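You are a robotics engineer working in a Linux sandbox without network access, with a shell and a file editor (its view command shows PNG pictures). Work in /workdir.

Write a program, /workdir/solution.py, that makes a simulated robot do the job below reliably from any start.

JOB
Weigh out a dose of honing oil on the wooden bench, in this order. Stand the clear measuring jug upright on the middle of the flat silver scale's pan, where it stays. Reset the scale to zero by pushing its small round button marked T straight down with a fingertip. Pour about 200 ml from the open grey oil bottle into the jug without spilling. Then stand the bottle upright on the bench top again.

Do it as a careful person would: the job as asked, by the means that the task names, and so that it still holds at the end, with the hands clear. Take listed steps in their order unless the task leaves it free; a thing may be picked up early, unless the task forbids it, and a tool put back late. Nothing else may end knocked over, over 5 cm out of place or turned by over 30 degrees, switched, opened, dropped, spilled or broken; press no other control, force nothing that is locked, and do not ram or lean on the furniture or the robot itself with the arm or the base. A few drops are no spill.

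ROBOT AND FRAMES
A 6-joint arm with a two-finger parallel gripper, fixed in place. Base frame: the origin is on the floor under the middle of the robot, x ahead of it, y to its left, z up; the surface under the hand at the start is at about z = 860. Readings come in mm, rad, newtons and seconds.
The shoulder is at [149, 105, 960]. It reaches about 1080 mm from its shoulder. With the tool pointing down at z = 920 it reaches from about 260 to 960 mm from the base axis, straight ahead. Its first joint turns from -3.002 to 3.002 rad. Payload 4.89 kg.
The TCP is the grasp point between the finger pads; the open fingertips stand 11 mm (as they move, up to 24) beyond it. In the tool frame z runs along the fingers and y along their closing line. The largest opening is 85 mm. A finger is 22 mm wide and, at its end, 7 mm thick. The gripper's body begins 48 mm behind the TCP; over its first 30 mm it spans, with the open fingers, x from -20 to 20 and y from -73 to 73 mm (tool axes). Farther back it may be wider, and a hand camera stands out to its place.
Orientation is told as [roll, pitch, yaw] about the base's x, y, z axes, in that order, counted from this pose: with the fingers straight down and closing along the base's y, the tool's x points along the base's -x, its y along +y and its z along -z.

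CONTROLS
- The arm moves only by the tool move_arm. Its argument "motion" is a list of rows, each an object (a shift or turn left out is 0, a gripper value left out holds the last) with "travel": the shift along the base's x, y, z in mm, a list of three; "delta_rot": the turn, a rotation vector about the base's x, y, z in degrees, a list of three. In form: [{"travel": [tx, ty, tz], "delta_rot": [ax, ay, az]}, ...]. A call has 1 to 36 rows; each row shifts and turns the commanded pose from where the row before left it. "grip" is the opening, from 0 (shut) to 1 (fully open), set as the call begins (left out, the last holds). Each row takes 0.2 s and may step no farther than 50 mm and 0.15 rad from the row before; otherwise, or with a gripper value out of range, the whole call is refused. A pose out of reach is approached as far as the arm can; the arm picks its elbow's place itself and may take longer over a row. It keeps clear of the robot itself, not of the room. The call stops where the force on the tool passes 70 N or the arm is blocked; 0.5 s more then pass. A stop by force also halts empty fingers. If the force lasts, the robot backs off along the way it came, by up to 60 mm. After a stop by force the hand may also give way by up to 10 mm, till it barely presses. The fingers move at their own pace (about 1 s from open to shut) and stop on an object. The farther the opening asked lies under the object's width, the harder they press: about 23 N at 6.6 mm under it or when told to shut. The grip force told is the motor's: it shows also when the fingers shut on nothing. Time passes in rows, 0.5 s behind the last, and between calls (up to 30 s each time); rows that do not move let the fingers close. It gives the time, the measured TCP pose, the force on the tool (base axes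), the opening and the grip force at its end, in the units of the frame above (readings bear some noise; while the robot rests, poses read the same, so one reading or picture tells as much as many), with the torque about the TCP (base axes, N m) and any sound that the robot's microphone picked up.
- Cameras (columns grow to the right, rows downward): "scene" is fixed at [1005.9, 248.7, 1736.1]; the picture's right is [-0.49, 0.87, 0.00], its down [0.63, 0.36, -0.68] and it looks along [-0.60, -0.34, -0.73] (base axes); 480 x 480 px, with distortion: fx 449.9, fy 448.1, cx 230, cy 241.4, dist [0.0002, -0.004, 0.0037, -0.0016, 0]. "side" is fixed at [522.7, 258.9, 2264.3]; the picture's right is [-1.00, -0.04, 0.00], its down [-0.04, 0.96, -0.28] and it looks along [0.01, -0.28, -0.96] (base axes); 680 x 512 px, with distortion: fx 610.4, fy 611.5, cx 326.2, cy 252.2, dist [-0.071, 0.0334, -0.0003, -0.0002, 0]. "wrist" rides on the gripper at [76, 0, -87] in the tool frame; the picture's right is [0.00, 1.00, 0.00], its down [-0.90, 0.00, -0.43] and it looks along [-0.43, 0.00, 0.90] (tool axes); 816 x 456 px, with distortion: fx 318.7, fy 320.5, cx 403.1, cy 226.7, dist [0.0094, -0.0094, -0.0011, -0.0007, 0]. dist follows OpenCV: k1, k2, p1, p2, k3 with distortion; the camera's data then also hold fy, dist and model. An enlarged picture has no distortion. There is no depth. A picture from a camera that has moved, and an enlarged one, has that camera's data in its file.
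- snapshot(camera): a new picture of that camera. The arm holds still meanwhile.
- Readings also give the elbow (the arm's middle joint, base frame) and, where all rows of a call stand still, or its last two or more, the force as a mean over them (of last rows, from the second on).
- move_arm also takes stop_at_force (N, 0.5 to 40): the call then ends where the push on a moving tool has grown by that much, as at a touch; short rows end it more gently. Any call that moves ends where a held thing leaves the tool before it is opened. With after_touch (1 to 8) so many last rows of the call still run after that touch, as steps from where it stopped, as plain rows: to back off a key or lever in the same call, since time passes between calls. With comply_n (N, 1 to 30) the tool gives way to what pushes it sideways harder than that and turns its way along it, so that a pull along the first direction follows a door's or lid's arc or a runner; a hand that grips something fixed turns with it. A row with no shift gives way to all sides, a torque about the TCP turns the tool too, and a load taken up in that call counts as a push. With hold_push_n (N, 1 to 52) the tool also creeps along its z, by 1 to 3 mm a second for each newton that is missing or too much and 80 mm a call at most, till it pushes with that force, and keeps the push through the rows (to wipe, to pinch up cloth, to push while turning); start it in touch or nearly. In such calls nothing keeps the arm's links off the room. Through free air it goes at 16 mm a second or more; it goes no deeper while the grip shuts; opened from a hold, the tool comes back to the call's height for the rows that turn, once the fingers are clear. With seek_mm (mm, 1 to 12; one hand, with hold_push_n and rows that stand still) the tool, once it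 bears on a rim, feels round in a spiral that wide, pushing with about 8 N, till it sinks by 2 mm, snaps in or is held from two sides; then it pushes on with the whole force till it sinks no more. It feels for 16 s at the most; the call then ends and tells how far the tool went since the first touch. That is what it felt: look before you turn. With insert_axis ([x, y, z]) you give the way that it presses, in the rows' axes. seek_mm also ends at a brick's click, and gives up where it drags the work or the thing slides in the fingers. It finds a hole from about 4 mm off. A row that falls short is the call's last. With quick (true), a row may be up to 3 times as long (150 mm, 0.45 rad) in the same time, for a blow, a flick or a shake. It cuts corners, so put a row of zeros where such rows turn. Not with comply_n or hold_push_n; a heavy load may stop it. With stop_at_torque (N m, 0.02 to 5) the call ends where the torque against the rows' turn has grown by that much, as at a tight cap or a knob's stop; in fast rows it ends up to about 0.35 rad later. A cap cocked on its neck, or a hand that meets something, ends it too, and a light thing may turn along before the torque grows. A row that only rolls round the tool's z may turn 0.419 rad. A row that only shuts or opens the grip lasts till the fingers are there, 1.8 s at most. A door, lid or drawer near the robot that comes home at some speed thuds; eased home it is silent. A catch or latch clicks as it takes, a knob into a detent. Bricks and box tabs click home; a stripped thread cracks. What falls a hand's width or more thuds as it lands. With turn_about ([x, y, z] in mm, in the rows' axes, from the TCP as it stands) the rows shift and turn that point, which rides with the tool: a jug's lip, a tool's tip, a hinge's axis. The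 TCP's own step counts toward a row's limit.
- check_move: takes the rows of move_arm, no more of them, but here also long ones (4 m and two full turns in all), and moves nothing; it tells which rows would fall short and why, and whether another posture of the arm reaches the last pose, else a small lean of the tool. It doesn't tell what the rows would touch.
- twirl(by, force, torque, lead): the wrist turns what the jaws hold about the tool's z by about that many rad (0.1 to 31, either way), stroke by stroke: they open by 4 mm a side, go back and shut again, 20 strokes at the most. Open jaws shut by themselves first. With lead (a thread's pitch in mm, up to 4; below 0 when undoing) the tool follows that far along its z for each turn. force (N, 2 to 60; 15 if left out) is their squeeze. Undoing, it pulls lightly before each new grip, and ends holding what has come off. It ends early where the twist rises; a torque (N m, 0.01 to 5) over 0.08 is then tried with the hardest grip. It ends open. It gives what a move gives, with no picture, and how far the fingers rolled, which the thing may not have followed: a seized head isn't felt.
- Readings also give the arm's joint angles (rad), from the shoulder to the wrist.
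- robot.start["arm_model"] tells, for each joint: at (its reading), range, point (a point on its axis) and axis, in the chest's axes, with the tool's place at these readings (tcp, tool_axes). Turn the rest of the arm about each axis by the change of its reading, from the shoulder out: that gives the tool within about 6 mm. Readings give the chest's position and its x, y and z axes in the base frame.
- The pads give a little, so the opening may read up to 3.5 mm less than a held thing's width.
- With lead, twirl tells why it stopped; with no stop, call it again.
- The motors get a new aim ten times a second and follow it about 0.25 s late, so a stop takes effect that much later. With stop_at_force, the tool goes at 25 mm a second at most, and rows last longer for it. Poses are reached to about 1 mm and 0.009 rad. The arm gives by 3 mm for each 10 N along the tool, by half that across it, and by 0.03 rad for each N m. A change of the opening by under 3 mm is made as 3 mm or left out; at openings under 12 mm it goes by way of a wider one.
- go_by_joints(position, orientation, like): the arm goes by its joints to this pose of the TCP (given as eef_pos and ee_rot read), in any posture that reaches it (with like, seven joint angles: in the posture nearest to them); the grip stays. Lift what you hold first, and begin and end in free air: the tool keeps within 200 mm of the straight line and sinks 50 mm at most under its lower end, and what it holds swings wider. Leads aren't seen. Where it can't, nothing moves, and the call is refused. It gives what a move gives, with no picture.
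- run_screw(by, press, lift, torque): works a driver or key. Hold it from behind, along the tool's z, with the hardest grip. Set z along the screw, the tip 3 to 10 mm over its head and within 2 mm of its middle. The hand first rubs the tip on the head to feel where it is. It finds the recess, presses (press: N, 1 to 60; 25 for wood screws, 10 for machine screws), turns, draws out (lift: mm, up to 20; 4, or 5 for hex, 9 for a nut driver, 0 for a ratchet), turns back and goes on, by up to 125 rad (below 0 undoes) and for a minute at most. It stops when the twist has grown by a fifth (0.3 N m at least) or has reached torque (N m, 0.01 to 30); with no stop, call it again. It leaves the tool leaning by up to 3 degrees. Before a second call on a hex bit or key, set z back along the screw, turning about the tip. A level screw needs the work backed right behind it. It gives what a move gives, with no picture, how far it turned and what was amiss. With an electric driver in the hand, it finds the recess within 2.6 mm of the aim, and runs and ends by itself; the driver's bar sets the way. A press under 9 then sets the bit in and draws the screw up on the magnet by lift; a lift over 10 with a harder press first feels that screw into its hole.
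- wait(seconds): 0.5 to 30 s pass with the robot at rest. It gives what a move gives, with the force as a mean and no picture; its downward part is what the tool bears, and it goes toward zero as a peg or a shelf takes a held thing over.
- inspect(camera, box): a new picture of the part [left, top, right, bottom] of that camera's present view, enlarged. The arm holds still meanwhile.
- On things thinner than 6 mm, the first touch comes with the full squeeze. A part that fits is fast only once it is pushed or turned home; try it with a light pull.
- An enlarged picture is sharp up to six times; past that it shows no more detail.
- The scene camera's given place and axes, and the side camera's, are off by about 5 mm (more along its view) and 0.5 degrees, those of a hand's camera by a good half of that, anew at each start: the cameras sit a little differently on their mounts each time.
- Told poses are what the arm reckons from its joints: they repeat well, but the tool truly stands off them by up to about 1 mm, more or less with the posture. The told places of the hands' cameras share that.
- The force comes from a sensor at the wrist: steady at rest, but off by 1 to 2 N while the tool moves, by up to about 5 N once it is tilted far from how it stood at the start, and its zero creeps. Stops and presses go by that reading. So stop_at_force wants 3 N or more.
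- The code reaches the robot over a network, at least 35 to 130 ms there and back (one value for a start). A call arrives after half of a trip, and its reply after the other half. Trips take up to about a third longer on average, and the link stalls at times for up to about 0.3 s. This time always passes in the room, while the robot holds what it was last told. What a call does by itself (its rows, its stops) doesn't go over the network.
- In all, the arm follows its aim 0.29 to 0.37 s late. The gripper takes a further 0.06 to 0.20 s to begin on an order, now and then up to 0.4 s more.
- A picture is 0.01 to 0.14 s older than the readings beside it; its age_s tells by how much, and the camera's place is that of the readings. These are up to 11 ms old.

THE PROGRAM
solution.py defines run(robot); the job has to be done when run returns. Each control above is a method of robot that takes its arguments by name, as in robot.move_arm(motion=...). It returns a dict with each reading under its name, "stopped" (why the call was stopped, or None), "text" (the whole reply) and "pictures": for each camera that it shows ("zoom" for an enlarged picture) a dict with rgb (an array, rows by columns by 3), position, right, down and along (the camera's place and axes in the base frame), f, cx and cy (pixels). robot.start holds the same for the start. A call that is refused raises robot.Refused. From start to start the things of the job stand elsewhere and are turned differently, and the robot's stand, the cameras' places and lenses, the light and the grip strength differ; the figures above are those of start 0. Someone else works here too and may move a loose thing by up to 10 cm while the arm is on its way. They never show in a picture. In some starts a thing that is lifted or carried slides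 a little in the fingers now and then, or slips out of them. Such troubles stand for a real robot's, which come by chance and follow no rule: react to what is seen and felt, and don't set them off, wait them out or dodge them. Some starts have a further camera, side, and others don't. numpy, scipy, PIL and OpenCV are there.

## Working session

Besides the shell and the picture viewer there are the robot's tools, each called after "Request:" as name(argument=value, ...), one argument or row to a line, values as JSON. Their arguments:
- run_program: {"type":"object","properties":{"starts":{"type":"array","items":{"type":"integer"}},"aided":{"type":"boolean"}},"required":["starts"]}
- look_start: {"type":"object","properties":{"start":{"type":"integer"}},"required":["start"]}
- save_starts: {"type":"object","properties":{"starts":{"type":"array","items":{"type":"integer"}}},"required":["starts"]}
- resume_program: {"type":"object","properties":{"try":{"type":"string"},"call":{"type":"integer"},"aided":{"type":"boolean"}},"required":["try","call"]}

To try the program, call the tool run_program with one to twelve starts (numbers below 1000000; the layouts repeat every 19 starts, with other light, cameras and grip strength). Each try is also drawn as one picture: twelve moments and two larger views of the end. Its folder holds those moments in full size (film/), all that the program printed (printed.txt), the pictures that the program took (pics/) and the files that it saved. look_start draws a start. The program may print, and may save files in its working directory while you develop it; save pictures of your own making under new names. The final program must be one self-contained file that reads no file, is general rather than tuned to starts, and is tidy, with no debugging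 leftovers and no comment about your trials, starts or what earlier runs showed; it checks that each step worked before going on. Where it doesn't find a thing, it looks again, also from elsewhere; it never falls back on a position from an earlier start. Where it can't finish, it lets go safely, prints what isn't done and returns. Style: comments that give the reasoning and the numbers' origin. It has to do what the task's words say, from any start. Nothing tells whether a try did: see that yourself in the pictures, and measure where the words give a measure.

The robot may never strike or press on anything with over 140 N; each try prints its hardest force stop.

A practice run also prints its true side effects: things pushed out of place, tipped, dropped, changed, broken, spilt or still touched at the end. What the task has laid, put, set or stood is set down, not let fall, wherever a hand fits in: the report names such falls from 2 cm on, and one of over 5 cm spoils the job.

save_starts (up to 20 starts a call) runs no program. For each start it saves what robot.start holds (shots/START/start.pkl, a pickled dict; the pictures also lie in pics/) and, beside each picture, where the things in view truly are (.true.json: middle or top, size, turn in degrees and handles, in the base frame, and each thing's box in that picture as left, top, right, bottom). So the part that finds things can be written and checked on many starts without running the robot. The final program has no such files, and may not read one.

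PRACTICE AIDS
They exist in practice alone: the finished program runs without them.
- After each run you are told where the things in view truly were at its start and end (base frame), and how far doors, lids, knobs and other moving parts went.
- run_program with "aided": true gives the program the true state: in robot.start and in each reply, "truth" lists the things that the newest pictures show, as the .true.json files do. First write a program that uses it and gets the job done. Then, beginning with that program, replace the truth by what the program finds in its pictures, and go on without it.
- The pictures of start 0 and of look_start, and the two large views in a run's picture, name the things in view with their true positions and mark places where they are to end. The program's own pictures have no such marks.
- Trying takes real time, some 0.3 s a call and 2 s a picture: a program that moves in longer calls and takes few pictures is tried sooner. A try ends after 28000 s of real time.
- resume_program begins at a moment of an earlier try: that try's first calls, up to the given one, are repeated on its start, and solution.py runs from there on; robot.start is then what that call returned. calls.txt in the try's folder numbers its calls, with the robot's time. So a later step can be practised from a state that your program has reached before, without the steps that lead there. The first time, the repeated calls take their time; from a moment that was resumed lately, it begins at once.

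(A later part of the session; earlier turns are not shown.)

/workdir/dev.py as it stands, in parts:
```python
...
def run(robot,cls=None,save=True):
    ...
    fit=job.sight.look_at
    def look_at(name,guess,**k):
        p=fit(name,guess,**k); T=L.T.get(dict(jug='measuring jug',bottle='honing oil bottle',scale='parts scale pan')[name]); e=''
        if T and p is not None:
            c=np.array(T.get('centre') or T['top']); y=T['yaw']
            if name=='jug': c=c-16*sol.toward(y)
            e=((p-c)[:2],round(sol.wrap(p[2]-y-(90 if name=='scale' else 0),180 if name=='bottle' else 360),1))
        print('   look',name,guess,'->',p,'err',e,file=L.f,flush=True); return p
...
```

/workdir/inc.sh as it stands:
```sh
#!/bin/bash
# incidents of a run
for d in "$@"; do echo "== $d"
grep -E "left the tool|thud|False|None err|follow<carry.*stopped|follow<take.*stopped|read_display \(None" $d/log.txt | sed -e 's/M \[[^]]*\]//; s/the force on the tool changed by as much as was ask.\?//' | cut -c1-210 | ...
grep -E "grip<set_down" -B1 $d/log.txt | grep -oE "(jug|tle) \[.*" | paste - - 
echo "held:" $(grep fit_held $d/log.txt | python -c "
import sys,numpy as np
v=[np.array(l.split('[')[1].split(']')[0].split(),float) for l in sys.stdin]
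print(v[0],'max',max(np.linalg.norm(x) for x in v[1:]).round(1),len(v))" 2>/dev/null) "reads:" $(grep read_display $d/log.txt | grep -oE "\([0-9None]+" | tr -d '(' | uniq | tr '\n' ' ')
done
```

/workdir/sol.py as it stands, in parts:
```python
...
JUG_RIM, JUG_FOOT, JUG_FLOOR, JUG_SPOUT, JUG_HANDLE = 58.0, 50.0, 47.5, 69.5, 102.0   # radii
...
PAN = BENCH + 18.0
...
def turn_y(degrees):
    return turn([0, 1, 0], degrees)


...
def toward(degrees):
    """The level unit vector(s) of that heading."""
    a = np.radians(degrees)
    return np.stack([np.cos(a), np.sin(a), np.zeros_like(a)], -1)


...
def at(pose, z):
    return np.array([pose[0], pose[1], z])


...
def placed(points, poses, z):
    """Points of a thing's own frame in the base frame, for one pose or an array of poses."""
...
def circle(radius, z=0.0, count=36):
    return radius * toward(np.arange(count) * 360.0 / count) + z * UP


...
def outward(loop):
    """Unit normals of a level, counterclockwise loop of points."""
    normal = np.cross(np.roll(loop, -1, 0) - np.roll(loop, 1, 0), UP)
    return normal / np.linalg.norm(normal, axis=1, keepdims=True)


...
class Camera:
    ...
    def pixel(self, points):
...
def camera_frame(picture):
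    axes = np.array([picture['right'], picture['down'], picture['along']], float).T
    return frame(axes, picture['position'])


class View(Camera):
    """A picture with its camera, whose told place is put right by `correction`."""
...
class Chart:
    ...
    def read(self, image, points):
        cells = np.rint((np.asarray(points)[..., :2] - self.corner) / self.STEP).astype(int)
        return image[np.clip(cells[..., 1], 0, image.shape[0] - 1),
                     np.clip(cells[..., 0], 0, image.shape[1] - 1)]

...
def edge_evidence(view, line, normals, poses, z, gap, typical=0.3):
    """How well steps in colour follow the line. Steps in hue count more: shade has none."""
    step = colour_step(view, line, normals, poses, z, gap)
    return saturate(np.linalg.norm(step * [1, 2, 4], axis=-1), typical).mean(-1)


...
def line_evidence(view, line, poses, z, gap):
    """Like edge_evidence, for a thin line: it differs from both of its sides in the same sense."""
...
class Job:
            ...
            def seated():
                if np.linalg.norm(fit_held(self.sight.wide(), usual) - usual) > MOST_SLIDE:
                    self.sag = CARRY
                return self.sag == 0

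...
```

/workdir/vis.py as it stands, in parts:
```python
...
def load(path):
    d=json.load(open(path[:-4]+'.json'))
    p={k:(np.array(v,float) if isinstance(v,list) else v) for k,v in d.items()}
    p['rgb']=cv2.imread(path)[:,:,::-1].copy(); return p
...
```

Request:
run_program(
  starts=[200,201,202,203,204,205,206,207,208,209,210,211],
  aided=true,
)

```text
start 200: the program ran to its end; ended at 198 s after 155 calls; force stops 0; side effects: none; picture: runs/023_start200/film.png
truly, at the start (base frame, mm): measuring jug middle [473.0, -414.0, 932.0], turned 65.0 degrees; parts scale pan top [659.0, -130.0, 878.0], turned -90.0 degrees; parts scale tare button middle [555.0, -185.0, 879.0], slid to -0.0 (shut 0.0, open 2.0); honing oil bottle middle [446.0, 173.0, 971.0], turned -128.0 degrees; checking bench top top [790.0, -130.0, 860.0], turned 90.0 degrees
truly, at the end (base frame, mm): measuring jug middle [671.0, -137.0, 950.0], turned -30.0 degrees; parts scale pan top [659.0, -130.0, 878.0], turned -90.0 degrees; parts scale tare button middle [555.0, -185.0, 879.0], slid to -0.0 (shut 0.0, open 2.0); honing oil bottle middle [459.0, -72.0, 971.0], turned -124.0 degrees; checking bench top top [790.0, -130.0, 860.0], turned 90.0 degrees; gauge plunger middle [953.0, -130.0, 1056.0], slid to -0.0 (shut 0.0, open 28.0); parts scale middle [641.0, -130.0, 869.0], turned -90.0 degrees; honed gear blank middle [682.0, 105.0, 884.0], turned 110.0 degrees; honed gear blank middle [780.0, 105.0, 884.0], turned -20.0 degrees
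truly, parts that move: parts scale tare button slides from 0 (shut) to 2 (open) mm: -0 at the start, -0 to -0 on the way, -0 at the end; gauge plunger slides from 0 (shut) to 28 (open) mm: -0 at the start, -0 to -0 on the way, -0 at the end; top bench drawer slides from 0 (shut) to 420 (open) mm: 0 at the start, 0 to 0 on the way, 0 at the end; demagnetiser switch turns from 0 (shut) to 90 (open) degrees: 0 at the start, 0 to 0 on the way, 0 at the end
DONE 179
robot time 197.1 calls 155 real 1206 cpu 10 offset [-0.78 -0.03  1.5 ]
{'move_arm': (77, 854), 'snapshot': (42, 157), 'inspect': (36, 186)}

start 201: the program ran to its end; ended at 211 s after 163 calls; force stops 0; side effects: none; picture: runs/023_start201/film.png
truly, at the start (base frame, mm): measuring jug middle [489.0, -581.0, 932.0], turned -169.0 degrees; parts scale pan top [645.0, -180.0, 878.0], turned -90.0 degrees; parts scale tare button middle [541.0, -235.0, 879.0], slid to -0.0 (shut 0.0, open 2.0); honing oil bottle middle [528.0, 79.0, 971.0], turned -88.0 degrees; checking bench top top [790.0, -180.0, 860.0], turned 90.0 degrees
truly, at the end (base frame, mm): measuring jug middle [654.0, -191.0, 950.0], turned -51.0 degrees; parts scale pan top [645.0, -180.0, 878.0], turned -90.0 degrees; parts scale tare button middle [541.0, -235.0, 879.0], slid to -0.0 (shut 0.0, open 2.0); honing oil bottle middle [465.0, -77.0, 971.0], turned -124.0 degrees; checking bench top top [790.0, -180.0, 860.0], turned 90.0 degrees; parts scale middle [627.0, -180.0, 869.0], turned -90.0 degrees; gauge plunger middle [953.0, -180.0, 1056.0], slid to -0.0 (shut 0.0, open 28.0); honed gear blank middle [668.0, 55.0, 884.0], turned 110.0 degrees; honed gear blank middle [766.0, 55.0, 884.0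], turned -20.0 degrees
truly, parts that move: parts scale tare button slides from 0 (shut) to 2 (open) mm: -0 at the start, -0 to -0 on the way, -0 at the end; gauge plunger slides from 0 (shut) to 28 (open) mm: -0 at the start, -0 to -0 on the way, -0 at the end; top bench drawer slides from 0 (shut) to 420 (open) mm: 0 at the start, 0 to 0 on the way, 0 at the end
DONE 186
robot time 210.5 calls 163 real 1237 cpu 9 offset [ 1.37  1.42 -1.5 ]
{'move_arm': (81, 866), 'snapshot': (44, 170), 'inspect': (38, 193)}

start 202: the program ran to its end; ended at 191 s after 158 calls; force stops 0; side effects: none; picture: runs/023_start202/film.png
truly, at the start (base frame, mm): measuring jug middle [526.0, -508.0, 932.0], turned -154.0 degrees; parts scale pan top [768.0, -241.0, 878.0], turned -90.0 degrees; parts scale tare button middle [664.0, -296.0, 879.0], slid to -0.0 (shut 0.0, open 2.0); honing oil bottle middle [605.0, -75.0, 971.0], turned 170.0 degrees; checking bench top top [840.0, -180.0, 860.0], turned 90.0 degrees
truly, at the end (base frame, mm): measuring jug middle [780.0, -250.0, 950.0], turned -30.0 degrees; parts scale pan top [768.0, -241.0, 878.0], turned -90.0 degrees; parts scale tare button middle [664.0, -296.0, 879.0], slid to -0.0 (shut 0.0, open 2.0); honing oil bottle middle [567.0, -188.0, 971.0], turned -125.0 degrees; checking bench top top [840.0, -180.0, 860.0], turned 90.0 degrees; gauge plunger middle [1003.0, -180.0, 1056.0], slid to -0.0 (shut 0.0, open 28.0); parts scale middle [750.0, -241.0, 869.0], turned -90.0 degrees; honed gear blank middle [791.0, -6.0, 884.0], turned 110.0 degrees; honed gear blank middle [889.0, -6.0, 884.0], turned -20.0 degrees; green peg tray middle [840.0, -515.0, 893.0], turned -90.0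 degrees
truly, parts that move: parts scale tare button slides from 0 (shut) to 2 (open) mm: -0 at the start, -0 to -0 on the way, -0 at the end; gauge plunger slides from 0 (shut) to 28 (open) mm: -0 at the start, -0 to -0 on the way, -0 at the end; top bench drawer slides from 0 (shut) to 420 (open) mm: 0 at the start, 0 to 0 on the way, 0 at the end; demagnetiser switch turns from 0 (shut) to 90 (open) degrees: 0 at the start, 0 to 0 on the way, 0 at the end
DONE 180
robot time 190.1 calls 158 real 1209 cpu 9 offset [-0.55 -1.9   0.  ]
{'move_arm': (78, 854), 'snapshot': (43, 161), 'inspect': (37, 185)}

start 203: the program ran to its end; ended at 182 s after 143 calls; force stops 0; side effects: none; picture: runs/023_start203/film.png
truly, at the start (base frame, mm): measuring jug middle [455.0, -530.0, 932.0], turned -67.0 degrees; parts scale pan top [792.0, -180.0, 878.0], turned -90.0 degrees; parts scale tare button middle [688.0, -235.0, 879.0], slid to -0.0 (shut 0.0, open 2.0); honing oil bottle middle [633.0, 210.0, 971.0], turned 80.0 degrees; checking bench top top [790.0, -180.0, 860.0], turned 90.0 degrees
truly, at the end (base frame, mm): measuring jug middle [804.0, -189.0, 950.0], turned -32.0 degrees; parts scale pan top [792.0, -180.0, 878.0], turned -90.0 degrees; parts scale tare button middle [688.0, -235.0, 879.0], slid to -0.0 (shut 0.0, open 2.0); honing oil bottle middle [597.0, -120.0, 971.0], turned 55.0 degrees; checking bench top top [790.0, -180.0, 860.0], turned 90.0 degrees; gauge plunger middle [953.0, -180.0, 1056.0], slid to -0.0 (shut 0.0, open 28.0); parts scale middle [774.0, -180.0, 869.0], turned -90.0 degrees; honed gear blank middle [815.0, 55.0, 884.0], turned 110.0 degrees; honed gear blank middle [913.0, 55.0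, 884.0], turned -20.0 degrees
truly, parts that move: parts scale tare button slides from 0 (shut) to 2 (open) mm: -0 at the start, -0 to -0 on the way, -0 at the end; gauge plunger slides from 0 (shut) to 28 (open) mm: -0 at the start, -0 to -0 on the way, -0 at the end; top bench drawer slides from 0 (shut) to 420 (open) mm: 0 at the start, 0 to 0 on the way, 0 at the end; demagnetiser switch turns from 0 (shut) to 90 (open) degrees: 0 at the start, 0 to 0 on the way, 0 at the end
DONE 177
robot time 181.6 calls 143 real 1170 cpu 9 offset [ 1.86 -2.31 -4.5 ]
{'move_arm': (66, 802), 'snapshot': (41, 170), 'inspect': (36, 190)}

start 204: the program ran to its end; ended at 198 s after 155 calls; force stops 0; side effects: none; picture: runs/023_start204/film.png
truly, at the start (base frame, mm): measuring jug middle [559.0, -133.0, 932.0], turned 116.0 degrees; parts scale pan top [816.0, -130.0, 878.0], turned -90.0 degrees; parts scale tare button middle [712.0, -185.0, 879.0], slid to -0.0 (shut 0.0, open 2.0); honing oil bottle middle [719.0, 96.0, 971.0], turned 112.0 degrees; checking bench top top [840.0, -130.0, 860.0], turned 90.0 degrees
truly, at the end (base frame, mm): measuring jug middle [829.0, -137.0, 950.0], turned -30.0 degrees; parts scale pan top [816.0, -130.0, 878.0], turned -90.0 degrees; parts scale tare button middle [712.0, -185.0, 879.0], slid to -0.0 (shut 0.0, open 2.0); honing oil bottle middle [616.0, -74.0, 971.0], turned 55.0 degrees; checking bench top top [840.0, -130.0, 860.0], turned 90.0 degrees; gauge plunger middle [1003.0, -130.0, 1056.0], slid to -0.0 (shut 0.0, open 28.0); parts scale middle [798.0, -130.0, 869.0], turned -90.0 degrees; honed gear blank middle [839.0, 105.0, 884.0], turned 110.0 degrees; honed gear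 blank middle [937.0, 105.0, 884.0], turned -20.0 degrees
truly, parts that move: parts scale tare button slides from 0 (shut) to 2 (open) mm: -0 at the start, -0 to -0 on the way, -0 at the end; gauge plunger slides from 0 (shut) to 28 (open) mm: -0 at the start, -0 to -0 on the way, -0 at the end; demagnetiser switch turns from 0 (shut) to 90 (open) degrees: 0 at the start, 0 to 0 on the way, 0 at the end
DONE 181
robot time 197.5 calls 155 real 1216 cpu 9 offset [ 1.98 -0.95  3.  ]
{'move_arm': (77, 840), 'snapshot': (42, 178), 'inspect': (36, 191)}

start 205: the program ran to its end; ended at 171 s after 143 calls; force stops 0; side effects: none; picture: runs/023_start205/film.png
truly, at the start (base frame, mm): measuring jug middle [501.0, -456.0, 932.0], turned -128.0 degrees; parts scale pan top [743.0, -80.0, 878.0], turned -90.0 degrees; parts scale tare button middle [639.0, -135.0, 879.0], slid to -0.0 (shut 0.0, open 2.0); honing oil bottle middle [391.0, 73.0, 971.0], turned 70.0 degrees; checking bench top top [740.0, -80.0, 860.0], turned 90.0 degrees
truly, at the end (base frame, mm): measuring jug middle [756.0, -87.0, 950.0], turned -28.0 degrees; parts scale pan top [743.0, -80.0, 878.0], turned -90.0 degrees; parts scale tare button middle [639.0, -135.0, 879.0], slid to -0.0 (shut 0.0, open 2.0); honing oil bottle middle [544.0, -25.0, 971.0], turned 55.0 degrees; checking bench top top [740.0, -80.0, 860.0], turned 90.0 degrees; gauge plunger middle [903.0, -80.0, 1056.0], slid to -0.0 (shut 0.0, open 28.0); parts scale middle [725.0, -80.0, 869.0], turned -90.0 degrees; honed gear blank middle [766.0, 155.0, 884.0], turned 110.0 degrees; honed gear blank middle [864.0, 155.0, 884.0], turned -20.0 degrees
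truly, parts that move: parts scale tare button slides from 0 (shut) to 2 (open) mm: -0 at the start, -0 to -0 on the way, -0 at the end; gauge plunger slides from 0 (shut) to 28 (open) mm: -0 at the start, -0 to -0 on the way, -0 at the end; top bench drawer slides from 0 (shut) to 420 (open) mm: 0 at the start, 0 to 0 on the way, 0 at the end; demagnetiser switch turns from 0 (shut) to 90 (open) degrees: 0 at the start, 0 to 0 on the way, 0 at the end
DONE 181
robot time 171.2 calls 143 real 1151 cpu 9 offset [ 2.36 -1.55 -3.  ]
{'move_arm': (66, 863), 'snapshot': (41, 126), 'inspect': (36, 154)}

start 206: the program crashed; ended at 77 s after 45 calls; force stops 0; side effects: none; picture: runs/023_start206/film.png
truly, at the start (base frame, mm): measuring jug middle [564.0, -468.0, 932.0], turned 80.0 degrees; parts scale pan top [718.0, -133.0, 878.0], turned -90.0 degrees; parts scale tare button middle [614.0, -188.0, 879.0], slid to -0.0 (shut 0.0, open 2.0); honing oil bottle middle [490.0, -45.0, 971.0], turned -41.0 degrees; checking bench top top [790.0, -80.0, 860.0], turned 90.0 degrees
truly, at the end (base frame, mm): measuring jug middle [701.0, -132.0, 950.0], turned -30.0 degrees; parts scale pan top [718.0, -133.0, 878.0], turned -90.0 degrees; parts scale tare button middle [614.0, -188.0, 879.0], slid to -0.0 (shut 0.0, open 2.0); honing oil bottle middle [490.0, -45.0, 971.0], turned -41.0 degrees; checking bench top top [790.0, -80.0, 860.0], turned 90.0 degrees; gauge plunger middle [953.0, -80.0, 1056.0], slid to -0.0 (shut 0.0, open 28.0); parts scale middle [700.0, -133.0, 869.0], turned -90.0 degrees; honed gear blank middle [741.0, 102.0, 884.0], turned 110.0 degrees; honed gear blank middle [839.0, 102.0, 884.0], turned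 -20.0 degrees; green peg tray middle [790.0, -415.0, 893.0], turned -90.0 degrees
truly, parts that move: parts scale tare button slides from 0 (shut) to 2 (open) mm: -0 at the start, -0 to -0 on the way, -0 at the end; gauge plunger slides from 0 (shut) to 28 (open) mm: -0 at the start, -0 to -0 on the way, -0 at the end; top bench drawer slides from 0 (shut) to 420 (open) mm: 0 at the start, 0 to 0 on the way, 0 at the end; demagnetiser switch turns from 0 (shut) to 90 (open) degrees: 0 at the start, 0 to 0 on the way, 0 at the end
robot time 76.3 calls 45 real 102 cpu 5 offset [-2.74 -4.86  4.5 ]
{'move_arm': (25, 75), 'snapshot': (11, 14), 'inspect': (9, 9)}
Traceback (most recent call last):
  File "solution.py", line 3, in run
    def run(robot): dev.run(robot)
                    ~~~~~~~^^^^^^^
  File "/workdir/dev.py", line 85, in run
    try: job.run(); print('DONE',job.grams)
         ~~~~~~~^^
  File "/workdir/sol.py", line 1325, in run
    step()
    ~~~~^^
  File "/workdir/sol.py", line 1187, in tare
    if self.sight.weigh() <= 1:
       ~~~~~~~~~~~~~~~~^^
  File "/workdir/sol.py", line 990, in weigh
    if not yaws or self.look_at('scale', self.poses['scale'], yaws) is not None:
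                   ~~~~~~~~~~~~^^^^^^^^^^^^^^^^^^^^^^^^^^^^^^^^^^^^
TypeError: run.<locals>.look_at() takes 2 positional arguments but 3 were given

start 207: the program ran to its end; ended at 163 s after 143 calls; force stops 0; side effects: none; picture: runs/023_start207/film.png
truly, at the start (base frame, mm): measuring jug middle [557.0, -420.0, 932.0], turned 60.0 degrees; parts scale pan top [707.0, -130.0, 878.0], turned -90.0 degrees; parts scale tare button middle [603.0, -185.0, 879.0], slid to -0.0 (shut 0.0, open 2.0); honing oil bottle middle [563.0, 120.0, 971.0], turned -92.0 degrees; checking bench top top [840.0, -130.0, 860.0], turned 90.0 degrees
truly, at the end (base frame, mm): measuring jug middle [719.0, -139.0, 950.0], turned -38.0 degrees; parts scale pan top [707.0, -130.0, 878.0], turned -90.0 degrees; parts scale tare button middle [603.0, -185.0, 879.0], slid to -0.0 (shut 0.0, open 2.0); honing oil bottle middle [509.0, -74.0, 971.0], turned -124.0 degrees; checking bench top top [840.0, -130.0, 860.0], turned 90.0 degrees; gauge plunger middle [1003.0, -130.0, 1056.0], slid to -0.0 (shut 0.0, open 28.0); parts scale middle [689.0, -130.0, 869.0], turned -90.0 degrees; honed gear blank middle [730.0, 105.0, 884.0], turned 110.0 degrees; honed gear blank middle [828.0, 105.0, 884.0], turned -20.0 degrees
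truly, parts that move: parts scale tare button slides from 0 (shut) to 2 (open) mm: -0 at the start, -0 to -0 on the way, -0 at the end; gauge plunger slides from 0 (shut) to 28 (open) mm: -0 at the start, -0 to -0 on the way, -0 at the end; top bench drawer slides from 0 (shut) to 420 (open) mm: 0 at the start, 0 to 0 on the way, 0 at the end; demagnetiser switch turns from 0 (shut) to 90 (open) degrees: 0 at the start, 0 to 0 on the way, 0 at the end
DONE 181
robot time 163.1 calls 143 real 1145 cpu 9 offset [-1.01 -0.17  6.  ]
{'move_arm': (66, 830), 'snapshot': (41, 138), 'inspect': (36, 169)}

start 208: the program ran to its end; ended at 201 s after 168 calls; force stops 0; side effects: none; picture: runs/023_start208/film.png
truly, at the start (base frame, mm): measuring jug middle [476.0, -480.0, 932.0], turned 84.0 degrees; parts scale pan top [718.0, -178.0, 878.0], turned -90.0 degrees; parts scale tare button middle [614.0, -233.0, 879.0], slid to -0.0 (shut 0.0, open 2.0); honing oil bottle middle [533.0, 110.0, 971.0], turned -177.0 degrees; checking bench top top [790.0, -130.0, 860.0], turned 90.0 degrees
truly, at the end (base frame, mm): measuring jug middle [728.0, -187.0, 950.0], turned -42.0 degrees; parts scale pan top [718.0, -178.0, 878.0], turned -90.0 degrees; parts scale tare button middle [614.0, -233.0, 879.0], slid to -0.0 (shut 0.0, open 2.0); honing oil bottle middle [531.0, -105.0, 971.0], turned -127.0 degrees; checking bench top top [790.0, -130.0, 860.0], turned 90.0 degrees; gauge plunger middle [953.0, -130.0, 1056.0], slid to -0.0 (shut 0.0, open 28.0); parts scale middle [700.0, -178.0, 869.0], turned -90.0 degrees; honed gear blank middle [741.0, 57.0, 884.0], turned 110.0 degrees; honed gear blank middle [839.0, 57.0, 884.0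], turned -20.0 degrees; green peg tray middle [790.0, -465.0, 893.0], turned -90.0 degrees
truly, parts that move: parts scale tare button slides from 0 (shut) to 2 (open) mm: -0 at the start, -0 to -0 on the way, -0 at the end; gauge plunger slides from 0 (shut) to 28 (open) mm: -0 at the start, -0 to -0 on the way, -0 at the end; top bench drawer slides from 0 (shut) to 420 (open) mm: 0 at the start, 0 to 0 on the way, 0 at the end; demagnetiser switch turns from 0 (shut) to 90 (open) degrees: 0 at the start, 0 to 0 on the way, 0 at the end
DONE 179
robot time 200.8 calls 168 real 1192 cpu 10 offset [ 3.67  1.11 -4.5 ]
{'move_arm': (81, 891), 'snapshot': (47, 132), 'inspect': (40, 159)}

start 209: the program ran to its end; ended at 169 s after 146 calls; force stops 0; side effects: none; picture: runs/023_start209/film.png
truly, at the start (base frame, mm): measuring jug middle [503.0, -449.0, 932.0], turned 89.0 degrees; parts scale pan top [718.0, -206.0, 878.0], turned -90.0 degrees; parts scale tare button middle [614.0, -261.0, 879.0], slid to -0.0 (shut 0.0, open 2.0); honing oil bottle middle [600.0, 195.0, 971.0], turned -109.0 degrees; checking bench top top [790.0, -180.0, 860.0], turned 90.0 degrees
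truly, at the end (base frame, mm): measuring jug middle [728.0, -218.0, 950.0], turned -47.0 degrees; parts scale pan top [718.0, -206.0, 878.0], turned -90.0 degrees; parts scale tare button middle [614.0, -261.0, 879.0], slid to -0.0 (shut 0.0, open 2.0); honing oil bottle middle [522.0, -149.0, 971.0], turned -123.0 degrees; checking bench top top [790.0, -180.0, 860.0], turned 90.0 degrees; gauge plunger middle [953.0, -180.0, 1056.0], slid to -0.0 (shut 0.0, open 28.0); parts scale middle [700.0, -206.0, 869.0], turned -90.0 degrees; honed gear blank middle [741.0, 29.0, 884.0], turned 110.0 degrees; honed gear blank middle [839.0, 29.0, 884.0], turned -20.0 degrees
truly, parts that move: parts scale tare button slides from 0 (shut) to 2 (open) mm: -0 at the start, -0 to -0 on the way, -0 at the end; gauge plunger slides from 0 (shut) to 28 (open) mm: -0 at the start, -0 to -0 on the way, -0 at the end; top bench drawer slides from 0 (shut) to 420 (open) mm: 0 at the start, 0 to 0 on the way, 0 at the end; demagnetiser switch turns from 0 (shut) to 90 (open) degrees: 0 at the start, 0 to 0 on the way, 0 at the end
DONE 180
robot time 168.2 calls 146 real 1113 cpu 9 offset [-2.87  1.71  4.5 ]
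{'move_arm': (67, 827), 'snapshot': (42, 123), 'inspect': (37, 155)}

start 210: the program ran to its end; ended at 201 s after 169 calls; force stops 0; side effects: none; picture: runs/023_start210/film.png
truly, at the start (base frame, mm): measuring jug middle [449.0, -145.0, 932.0], turned 98.0 degrees; parts scale pan top [704.0, -80.0, 878.0], turned -90.0 degrees; parts scale tare button middle [600.0, -135.0, 879.0], slid to -0.0 (shut 0.0, open 2.0); honing oil bottle middle [594.0, 124.0, 971.0], turned -79.0 degrees; checking bench top top [740.0, -80.0, 860.0], turned 90.0 degrees
truly, at the end (base frame, mm): measuring jug middle [714.0, -90.0, 950.0], turned -44.0 degrees; parts scale pan top [704.0, -80.0, 878.0], turned -90.0 degrees; parts scale tare button middle [600.0, -135.0, 879.0], slid to -0.0 (shut 0.0, open 2.0); honing oil bottle middle [508.0, -21.0, 971.0], turned -126.0 degrees; checking bench top top [740.0, -80.0, 860.0], turned 90.0 degrees; gauge plunger middle [903.0, -80.0, 1056.0], slid to -0.0 (shut 0.0, open 28.0); parts scale middle [686.0, -80.0, 869.0], turned -90.0 degrees; honed gear blank middle [727.0, 155.0, 884.0], turned 110.0 degrees; honed gear blank middle [825.0, 155.0, 884.0], turned -20.0 degrees
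truly, parts that move: parts scale tare button slides from 0 (shut) to 2 (open) mm: -0 at the start, -0 to -0 on the way, -0 at the end; gauge plunger slides from 0 (shut) to 28 (open) mm: -0 at the start, -0 to -0 on the way, -0 at the end; top bench drawer slides from 0 (shut) to 420 (open) mm: 0 at the start, 0 to 0 on the way, 0 at the end; demagnetiser switch turns from 0 (shut) to 90 (open) degrees: 0 at the start, 0 to 0 on the way, 0 at the end
DONE 180
robot time 200.6 calls 169 real 1229 cpu 10 offset [-1.2  -0.62  6.  ]
{'move_arm': (82, 892), 'snapshot': (47, 151), 'inspect': (40, 178)}

start 211: the program ran to its end; ended at 195 s after 158 calls; force stops 0; side effects: none; picture: runs/023_start211/film.png
truly, at the start (base frame, mm): measuring jug middle [565.0, -470.0, 932.0], turned -150.0 degrees; parts scale pan top [718.0, -83.0, 878.0], turned -90.0 degrees; parts scale tare button middle [614.0, -138.0, 879.0], slid to -0.0 (shut 0.0, open 2.0); honing oil bottle middle [465.0, 197.0, 971.0], turned 138.0 degrees; checking bench top top [790.0, -130.0, 860.0], turned 90.0 degrees
truly, at the end (base frame, mm): measuring jug middle [726.0, -95.0, 950.0], turned -59.0 degrees; parts scale pan top [718.0, -83.0, 878.0], turned -90.0 degrees; parts scale tare button middle [614.0, -138.0, 879.0], slid to -0.0 (shut 0.0, open 2.0); honing oil bottle middle [522.0, -22.0, 971.0], turned 56.0 degrees; checking bench top top [790.0, -130.0, 860.0], turned 90.0 degrees; gauge plunger middle [953.0, -130.0, 1056.0], slid to -0.0 (shut 0.0, open 28.0); parts scale middle [700.0, -83.0, 869.0], turned -90.0 degrees; honed gear blank middle [741.0, 152.0, 884.0], turned 110.0 degrees; honed gear blank middle [839.0, 152.0, 884.0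], turned -20.0 degrees
truly, parts that move: parts scale tare button slides from 0 (shut) to 2 (open) mm: -0 at the start, -0 to -0 on the way, -0 at the end; gauge plunger slides from 0 (shut) to 28 (open) mm: -0 at the start, -0 to -0 on the way, -0 at the end; top bench drawer slides from 0 (shut) to 420 (open) mm: 0 at the start, 0 to 0 on the way, 0 at the end; demagnetiser switch turns from 0 (shut) to 90 (open) degrees: 0 at the start, 0 to 0 on the way, 0 at the end
DONE 183
robot time 194.2 calls 158 real 1220 cpu 9 offset [0.17 4.   4.5 ]
{'move_arm': (78, 899), 'snapshot': (43, 141), 'inspect': (37, 172)}
```

```bash
cd /workdir; sed -i 's/def look_at(name,guess,\*\*k):/def look_at(name,guess,*a,**k):/; s/p=fit(name,guess,\*\*k)/p=fit(name,guess,*a,**k)/' dev.py; sed -e 's/M \[[^]]*\]//; s/the force on the tool changed by as much as was ask.\?//; s/follow<//' runs/023_start206/log.txt | grep -vE "snapshot|inspect" | tail -32 | cut -c1-200 | tr -s ' '; python - <<'EOF'
import pickle,cv2,numpy as np
P=pickle.load(open('/workdir/runs/023_start206/pics.pkl','rb'))
for who,p,T,rd in P[-9:]: print(who,rd['time_s'],T['measuring jug']['centre'],T['measuring jug']['yaw'],p['rgb'].shape)
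ims=[cv2.resize(P[i][1]['rgb'],(int(330*P[i][1]['rgb'].shape[1]/P[i][1]['rgb'].shape[0]),330)) for i in (-6,-4,-2,-1)]
cv2.imwrite('/workdir/v/a.png',np.hstack(ims)[...,::-1])
EOF
```

```text
14 travel<look_at<locate 22 t 23.4 [527.9, -39.2, 1240.8] F [0.6, 0.2, 0.2] gap 85.2 0.1 
 fit bottle [489.3 -45.1 139.2] 0.53
 look bottle [489. -38.4 141.2] -> [489.3 -45.1 139.2] err (array([-0.7, -0.1]), np.float64(0.2))
17 travel<look_at<locate<place_jug 12 t 27.1 [599.2, -478.2, 1185.2] F [0.9, 0.7, -0.4] gap 85.2 0.0 
 fit jug [ 561. -483.5 80. ] 0.44
 look jug [ 558.5 -478. 81. ] -> [ 561. -483.5 80. ] err (array([-0.22, 0.26]), np.float64(0.0))
20 travel<take<move<place_jug 15 t 31.8 [620.4, -493.4, 1040.9] F [0.7, 0.8, 0.1] gap 42.4 0.1 jug [-15. 54. 112.] tilt 0 foot 860.0
 still jug [1.5 0. 2. ] 0.22 True
22 take<move<place_jug 14 t 35.4 [616.3, -492.8, 972.4] F [0.8, 0.6, 0.1] gap 42.4 0.0 jug [-15. 53. 43.] tilt 0 foot 860.0
23 grip<take<move<place_jug 1 t 37.0 [616.3, -492.8, 972.6] F [0.82, 0.65, 0.39] gap 5.2 29.2 jug [-14. 53. 43.] tilt 0 foot 860.0
24 carry<move<place_jug 4 t 38.5 [615.8, -493.7, 996.9] F [-0.3, 0.1, -1.7] gap 5.2 29.1 jug [-15. 53. 44.] tilt 1 foot 882.0
25 carry<move<place_jug 8 t 43.5 [603.5, -385.2, 996.4] F [0.5, -0.5, -1.8] gap 5.2 28.6 jug [-14. 53. 44.] tilt 1 foot 883.0
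26 carry<move<place_jug 8 t 49.0 [622.4, -283.3, 1014.8] F [-0.5, 0.1, -1.4] gap 5.2 29.0 jug [-14. 52. 44.] tilt 1 foot 901.0
27 carry<move<place_jug 8 t 54.6 [690.3, -180.8, 1015.2] F [0.9, 0.3, -1.2] gap 5.2 28.6 jug [-15. 53. 44.] tilt 1 foot 900.0
28 shift<set_down<move<place_jug 5 t 56.2 [690.0, -180.4, 998.5] F [0.4, 0.1, -0.6] gap 5.2 29.2 jug [-15. 52. 43.] tilt 1 foot 884.0
29 shift<set_down<move<place_jug 16 t 58.1 [690.0, -180.8, 991.2] F [0.6, 0.7, -0.8] gap 5.2 29.0 stopped in row 7: jug [-14. 52. 43.] tilt 0 foot 878.0
30 grip<set_down<move<place_jug 1 t 59.6 [689.9, -180.8, 991.3] F [0.63, 0.57, 0.04] gap 42.8 0.0 jug [-15. 52. 44.] tilt 0 foot 878.0
31 set_down<move<place_jug 5 t 61.2 [687.5, -183.8, 1058.1] F [0.5, 0.1, -0.3] gap 42.8 0.0 jug [-15. 52. 111.] tilt 0 foot 878.0
32 travel<look_at<locate<place_jug 9 t 63.7 [759.9, -133.3, 1185.8] F [0.2, 0.4, -0.3] gap 84.8 0.0 
 fit jug [ 717.31 -134.12 331. ] 0.29
 look jug [ 718.31 -133.12 -30.08] -> [ 717.31 -134.12 331. ] err (array([ 1.16, -1.12]), np.float64(1.0))
35 travel<look_at<locate<place_jug 3 t 65.2 [723.8, -132.3, 1198.2] F [0.5, 0.1, -0.3] gap 85.2 0.1 
 fit scale [ 717.39 -131.97 0.2 ] 0.5
 look scale [ 717.39 -132.27 -0. ] -> [ 717.39 -131.97 0.2 ] err (array([-0.61, 1.03]), np.float64(0.2))
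38 travel<press<tare 8 t 68.8 [612.4, -187.7, 1054.4] F [0.4, 1.1, 0.9] gap 0.0 24.8 
39 press<tare 6 t 70.7 [613.2, -188.0, 949.5] F [0.9, 0.3, 0.2] gap 0.0 25.2 jug [-104. 8. -1.] tilt 0 foot 878.0
40 press<tare 8 t 72.2 [613.2, -188.1, 939.5] F [0.0, 0.0, 0.3] gap 0.0 25.3 stopped in row 4: jug [-104. 8. -10.] tilt 0 foot 878.0
41 shift<press<tare 7 t 74.2 [612.5, -187.5, 1100.1] F [0.2, 0.1, -0.1] gap 0.0 24.8 
42 travel<look_at<locate<weigh<tare 7 t 76.3 [724.5, -131.9, 1198.0] F [-0.2, 0.7, 0.2] gap 85.2 0.2 
 fit scale [ 717.69 -132.27 -0. ] 0.49
 look scale [ 717.39 -131.97 0.2 ] -> [ 717.69 -132.27 -0. ] err (array([-0.31, 0.73]), np.float64(0.0))
 read_display (None, 'tilt', 60.7)
enlarged<look_at<locate<place_jug 27.1 [564.0, -468.0, 932.0] 80.0 (453, 816, 3)
wide<take<move<place_jug 31.8 [564.0, -468.0, 932.0] 80.0 (456, 816, 3)
wide<look_at<locate<place_jug 63.7 [730.0, -141.0, 950.0] -30.0 (456, 816, 3)
enlarged<look_at<locate<place_jug 63.7 [730.0, -141.0, 950.0] -30.0 (453, 816, 3)
wide<look_at<locate<place_jug 65.2 [730.0, -141.0, 950.0] -30.0 (456, 816, 3)
enlarged<look_at<locate<place_jug 65.2 [730.0, -141.0, 950.0] -30.0 (453, 816, 3)
wide<look_at<locate<weigh<tare 76.3 [701.0, -132.0, 950.0] -30.0 (456, 816, 3)
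enlarged<look_at<locate<weigh<tare 76.3 [701.0, -132.0, 950.0] -30.0 (453, 816, 3)
enlarged<display<weigh<tare 76.3 [701.0, -132.0, 950.0] -30.0 (453, 816, 3)
```

View /workdir/v/a.png

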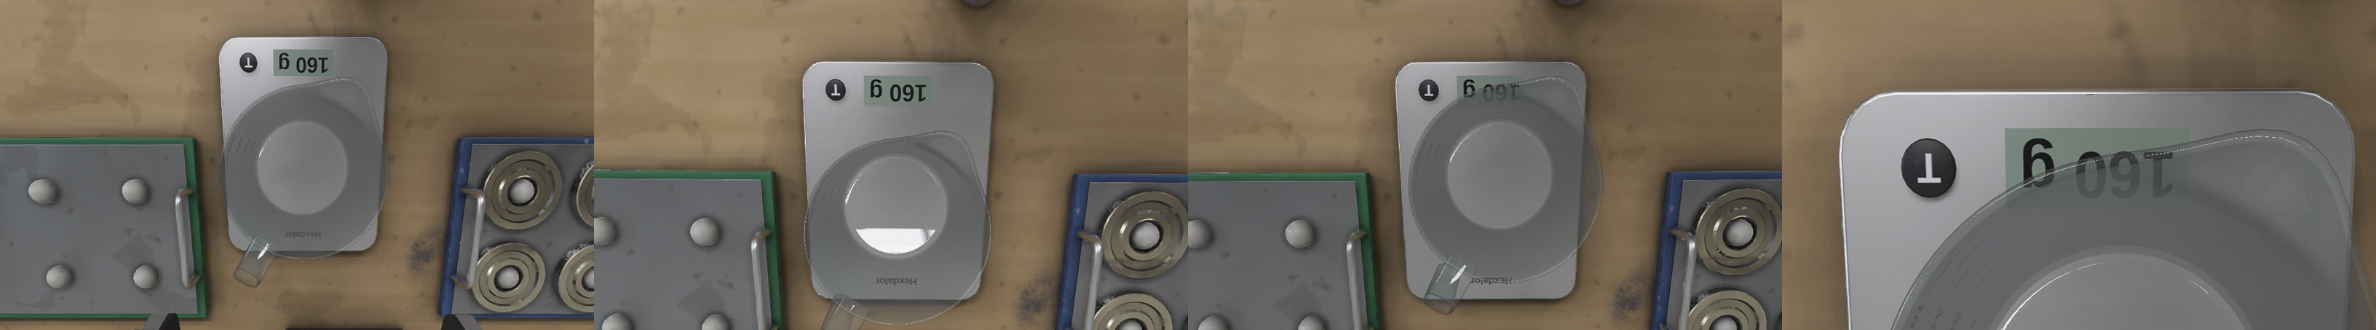

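```bash
cd /workdir && python - <<'EOF'
import pickle,numpy as np,glob
R=pickle.load(open('runs/023_start206/reads.pkl','rb'))
for who,r,T in R[-8:]: print(who[:30],r['time_s'],r['eef_pos'],r['wrist_force'],r.get('heard'),T['measuring jug']['centre'],T['measuring jug']['yaw'])
for d in sorted(glob.glob('runs/022_*')+glob.glob('runs/023_*')):
    R=pickle.load(open(d+'/reads.pkl','rb')); prev={}; out=[]
    for i,(who,r,T) in enumerate(R):
        for n in ('measuring jug','honing oil bottle'):
            if n in T:
                c=np.array(T[n]['centre']); near=np.linalg.norm(c-r['eef_pos'])<130
                held=near and (r['finger_force']>5 or R[i-1][1]['finger_force']>5) and r['finger_gap']>2
                if n in prev and np.linalg.norm(c-prev[n][0])>5 and not held and 'set_down' not in who: out.append((n[-3:],who[7:40],r['time_s'],(c-prev[n][0]).round().tolist()))
                prev[n]=c,T[n]['yaw']
    if out: print(d,out)
EOF
./inc.sh runs/023_* | grep -vE "follow<take|^(jug|tle) " | cut -c1-150
```

```text
follow<set_down<move<place_jug 61.2 [687.5, -183.8, 1058.1] [0.5, 0.1, -0.3] None [730.0, -141.0, 950.0] -30.0
follow<travel<look_at<locate<p 63.7 [759.9, -133.3, 1185.8] [0.2, 0.4, -0.3] None [730.0, -141.0, 950.0] -30.0
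follow<travel<look_at<locate<p 65.2 [723.8, -132.3, 1198.2] [0.5, 0.1, -0.3] None [730.0, -141.0, 950.0] -30.0
follow<travel<press<tare 68.8 [612.4, -187.7, 1054.4] [0.4, 1.1, 0.9] None [701.0, -132.0, 950.0] -30.0
follow<press<tare 70.7 [613.2, -188.0, 949.5] [0.9, 0.3, 0.2] None [701.0, -132.0, 950.0] -30.0
follow<press<tare 72.2 [613.2, -188.1, 939.5] [0.0, 0.0, 0.3] None [701.0, -132.0, 950.0] -30.0
follow<shift<press<tare 74.2 [612.5, -187.5, 1100.1] [0.2, 0.1, -0.1] None [701.0, -132.0, 950.0] -30.0
follow<travel<look_at<locate<w 76.3 [724.5, -131.9, 1198.0] [-0.2, 0.7, 0.2] None [701.0, -132.0, 950.0] -30.0
runs/022_start194 [('jug', 'travel<take<move<place_jug', 33.1, [-29.0, -53.0, 0.0]), ('jug', 'travel<look_at<locate<place_jug', 36.5, [-5.0, -11.0, 0.0])]
runs/023_start206 [('jug', 'travel<press<tare', 68.8, [-29.0, 9.0, 0.0])]
runs/023_start208 [('jug', 'travel<take<move<place_jug', 33.0, [-10.0, -51.0, 0.0]), ('jug', 'travel<look_at<locate<place_jug', 36.8, [-1.0, -5.0, 0.0])]
runs/023_start210 [('jug', 'travel<take<move<place_jug', 33.5, [-8.0, -60.0, 0.0]), ('jug', 'travel<look_at<locate<place_jug', 37.8, [-2.0, -14.0, 0.0])]
runs/023_start211 [('tle', 'take<pour_once<pour_oil', 128.5, [1.0, 5.0, 0.0])]
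== runs/023_start200
held: [0.5 2. 1. ] max 2.0 24 reads: 0 2 14 29 43 58 75 92 108 127 143 162 178 179
== runs/023_start201
held: [-1. 0. 6.] max 6.1 26 reads: 0 8 24 39 56 70 90 109 125 144 159 173 185 186
== runs/023_start202
held: [2.5 0. 1. ] max 2.0 25 reads: 0 2 15 30 45 60 76 92 109 127 146 162 173 180
== runs/023_start203
held: [ 2.5 2. 10. ] max 2.9 25 reads: 0 10 28 46 60 76 94 112 130 147 163 177
== runs/023_start204
held: [ 1. 2. -1.] max 1.0 24 reads: 0 4 19 38 52 68 86 103 122 139 157 170 182 181
== runs/023_start205
held: [0.5 0. 8. ] max 2.1 25 reads: 0 3 16 28 42 56 71 88 105 122 137 155 169 180 181
== runs/023_start206
  1       read_display (None, 'tilt', 60.7)
held: reads: None
== runs/023_start207
held: [ 0. 2. -4.] max 3.6 25 reads: 0 2 14 30 43 58 75 91 108 124 141 157 170 180 181
== runs/023_start208
  1    still jug [10. 10. 40.] 0.07 False
held: [-1.5 2. 7. ] max 10.5 26 reads: 0 4 17 36 53 74 87 101 117 134 147 163 177 179
== runs/023_start209
held: [-2. 0. -1.] max 3.6 26 reads: 0 7 26 45 60 73 88 104 121 138 156 170 181 180
== runs/023_start210
  1    still jug [-11.  -12.5  25. ] 0.04 False
held: [ 1.5 2. -2. ] max 2.1 26 reads: 0 6 21 38 55 70 87 101 119 136 154 167 180
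== runs/023_start211
held: [-2. 2. 2.] max 2.3 25 reads: 0 2 15 29 44 59 74 90 108 124 139 156 172 182 183
```

```bash
cd /workdir && cat > t33.py <<'EOF'
import pickle,glob,numpy as np,cv2,re
from sol import *
np.set_printoptions(precision=1,suppress=True)
D=[]
for d in sorted(glob.glob('runs/023_*')+glob.glob('runs/022_*')+glob.glob('runs/020_*')+glob.glob('runs/019_*')):
    P=pickle.load(open(d+'/pics.pkl','rb')); log=open(d+'/log.txt').read()
    reads=iter(re.findall(r'read_display \((\w+)',log)); g=0; n=0; pose=None
    looks=iter(re.findall(r'look jug .*? -> (\[.*?\]|None)',log))
    for who,p,T,rd in P:
        if 'display' in who:
            r=next(reads); g=int(r) if r!='None' and 'tare' not in who else g
        if 'seated' in who:
            j=T['measuring jug']; pose=at(np.array(j['centre'])-16*toward(j['yaw']),j['yaw'])
            n+=1
            if 'dose' not in who or n%4==2 or (g>0 and n%3==0): D.append((d[5:],'dose' in who,g,pose,p))
pickle.dump(D,open('v/seated.pkl','wb')); print(len(D))
up=[x for x in D if not x[1]]; oil=[x for x in D if x[2]>60]
ims=[]
for x in (up[0],up[12],oil[3],oil[-2]):
    im=x[4]['rgb'].copy(); v=View(x[4]); h=x[2]/0.91/7.5
    for q in v.pixel(placed(circle(JUG_FLOOR+h/18,4+h),x[3],PAN)): cv2.circle(im,tuple(int(a) for a in q),1,(255,0,0),-1)
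    ims.append(cv2.resize(im,(612,342))); print(x[:3])
cv2.imwrite('v/tilt.png',np.vstack([np.hstack(ims[0:2]),np.hstack(ims[2:])])[...,::-1])
EOF
python t33.py
```

```text
381
('019_start10', False, 0)
('020_start13', False, 0)
('019_start10', True, 169)
('023_start211', True, 139)
```

View /workdir/v/tilt.png

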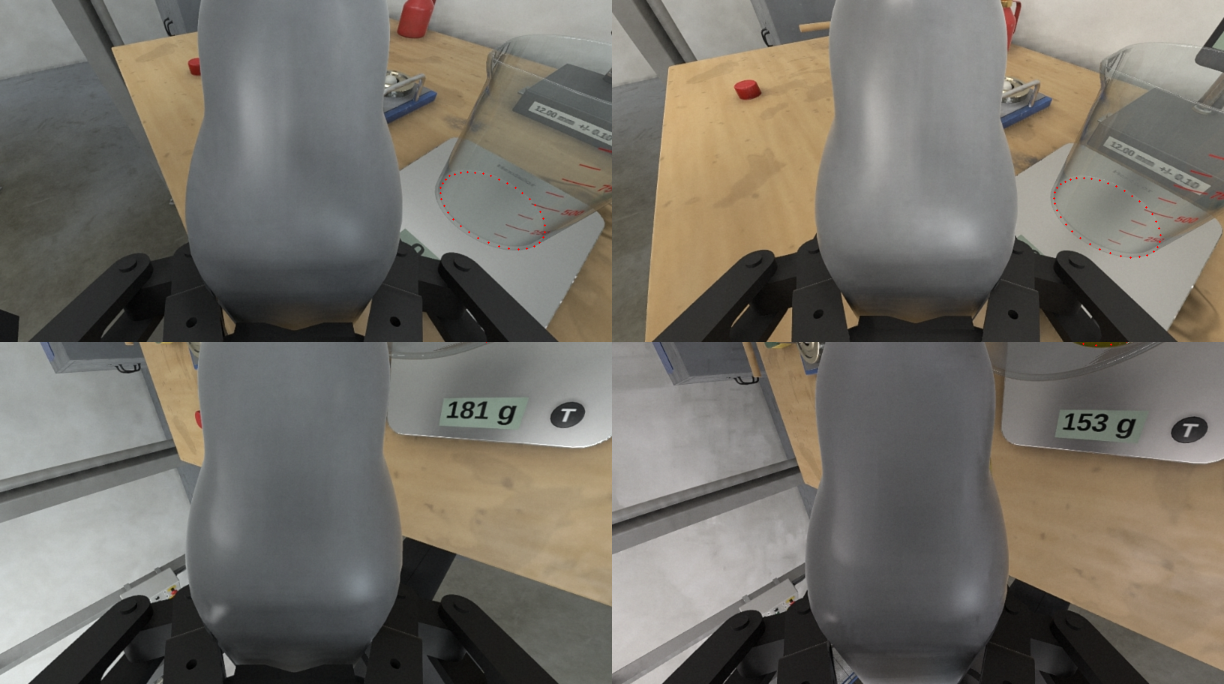

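```bash
cd /workdir && cat > t34.py <<'EOF'
import pickle,numpy as np
from sol import *
np.set_printoptions(precision=2,suppress=True,linewidth=200)
D=pickle.load(open('v/seated.pkl','rb'))
grid=np.array([[x,y,0] for x in range(-60,61,3) for y in range(-60,61,3)],float)
r=np.linalg.norm(grid,axis=1)
rows=[]
for name,dose,g,pose,p in D:
    v=View(p); h=g/0.91/7.5
    ring=circle(JUG_FLOOR+h/18,4+h)
    R=camera_frame(p)[:3,:3]; mount=turn_y(0)
    px=v.pixel(placed(ring,pose,PAN)); vis=((px[:,1]>0)&(px[:,0]<816)).mean()
    if vis<0.5: continue
    s=edge_evidence(v,ring,outward(ring),pose+grid,PAN,2.5,0.12)
    s2=line_evidence(v,ring,pose+grid,PAN,1.5)
    t=s+0.5*s2
    out=[]
    for q in (s,t):
        q=q-np.median(q); b=grid[q.argmax()]
        near=q[r<=10].max(); far=q[r>20].max()
        out+= [near,far,np.linalg.norm(b)]
    rows.append((name,dose,g,vis,*out))
import collections
for key,f in (('upright',lambda x:not x[1] and x[2]<5),('tilt full',lambda x:x[1] and x[2]<5 and x[3]>0.95),('tilt part',lambda x:x[1] and x[2]<5 and x[3]<=0.95),('oil',lambda x:x[2]>=5)):
    A=np.array([x[4:] for x in rows if f(x)]); print(key,len(A))
    print('  min',A.min(0),'\n  med',np.median(A,0),'\n  max',A.max(0),'\n  ratio near/far min',(A[:,0]/A[:,1]).min(),(A[:,3]/A[:,4]).min(), 'p10',np.percentile(A[:,0]/A[:,1],10),np.percentile(A[:,3]/A[:,4],10))
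for x in rows:
    if x[2]>=5: print(x[:3],np.array(x[3:]))
EOF
python t34.py
```

```text
upright 38
  min [0.1  0.15 4.24 0.09 0.16 4.24] 
  med [ 0.16  0.18 43.78  0.17  0.21 53.21] 
  max [ 0.21  0.22 64.9   0.23  0.24 67.42] 
  ratio near/far min 0.6294560817489169 0.4762812320214173 p10 0.7156904160411459 0.6953587100531922
tilt full 35
  min [0.28 0.15 0.   0.3  0.19 0.  ] 
  med [0.35 0.22 3.   0.38 0.24 3.  ] 
  max [0.41 0.28 6.71 0.43 0.3  8.49] 
  ratio near/far min 1.1854499451504026 1.208419238782834 p10 1.384722341711946 1.340492304544731
tilt part 39
  min [0.18 0.22 0.   0.2  0.24 0.  ] 
  med [0.27 0.25 6.71 0.3  0.29 6.71] 
  max [ 0.32  0.32 75.    0.35  0.35 75.  ] 
  ratio near/far min 0.556853721048931 0.595047514542699 p10 0.8143857164980569 0.8234105097021462
oil 25
  min [0.25 0.18 3.   0.36 0.19 3.  ] 
  med [0.32 0.26 9.   0.42 0.29 6.71] 
  max [ 0.48  0.38 68.48  0.64  0.4  63.29] 
  ratio near/far min 0.6683038139057308 0.9185437886592352 p10 0.7967591357757161 1.0292342244685277
('022_start194', False, 96) [1.   0.48 0.19 4.24 0.52 0.19 4.24]
('022_start194', True, 5) [1.   0.48 0.18 6.71 0.64 0.23 9.49]
('022_start194', True, 6) [1.   0.4  0.22 3.   0.51 0.22 4.24]
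('022_start194', True, 96) [0.72 0.32 0.26 3.   0.41 0.29 4.24]
('022_start194', True, 96) [ 0.64  0.27  0.3  54.    0.42  0.32  4.24]
('022_start194', True, 96) [ 0.56  0.27  0.29 51.09  0.4   0.34  4.24]
('022_start195', False, 162) [1.   0.46 0.19 9.   0.56 0.19 6.  ]
('022_start195', True, 162) [1.   0.44 0.19 6.71 0.56 0.23 6.71]
('022_start195', True, 162) [1.   0.47 0.21 6.71 0.57 0.23 6.71]
('022_start195', True, 162) [0.92 0.4  0.23 3.   0.46 0.27 6.  ]
('022_start195', True, 162) [0.78 0.36 0.26 3.   0.45 0.28 6.71]
('022_start195', True, 162) [0.78 0.32 0.27 3.   0.42 0.29 4.24]
('022_start195', True, 162) [0.72 0.32 0.28 3.   0.44 0.32 6.71]
('022_start195', False, 162) [1.   0.46 0.2  9.   0.54 0.21 6.  ]
('022_start195', True, 162) [1.   0.34 0.22 3.   0.4  0.24 6.71]
('022_start195', True, 162) [1.   0.39 0.22 3.   0.43 0.25 3.  ]
('022_start195', True, 162) [ 0.78  0.25  0.25 68.48  0.36  0.29  6.71]
('022_start195', True, 162) [ 0.72  0.27  0.29 59.77  0.37  0.32  6.71]
('022_start195', True, 162) [ 0.67  0.3   0.31 67.42  0.36  0.33  6.71]
('022_start195', True, 162) [ 0.67  0.29  0.31 58.94  0.4   0.33  6.71]
('022_start195', True, 162) [ 0.61  0.28  0.32 58.94  0.37  0.36  8.49]
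('022_start195', True, 162) [ 0.58  0.28  0.34 58.94  0.37  0.36  6.71]
('022_start195', True, 162) [ 0.56  0.27  0.35 54.08  0.38  0.39 63.29]
('022_start195', True, 162) [ 0.5   0.26  0.38 54.08  0.37  0.4  54.08]
('022_start195', True, 162) [ 0.5   0.26  0.35 54.08  0.39  0.36  6.71]
```

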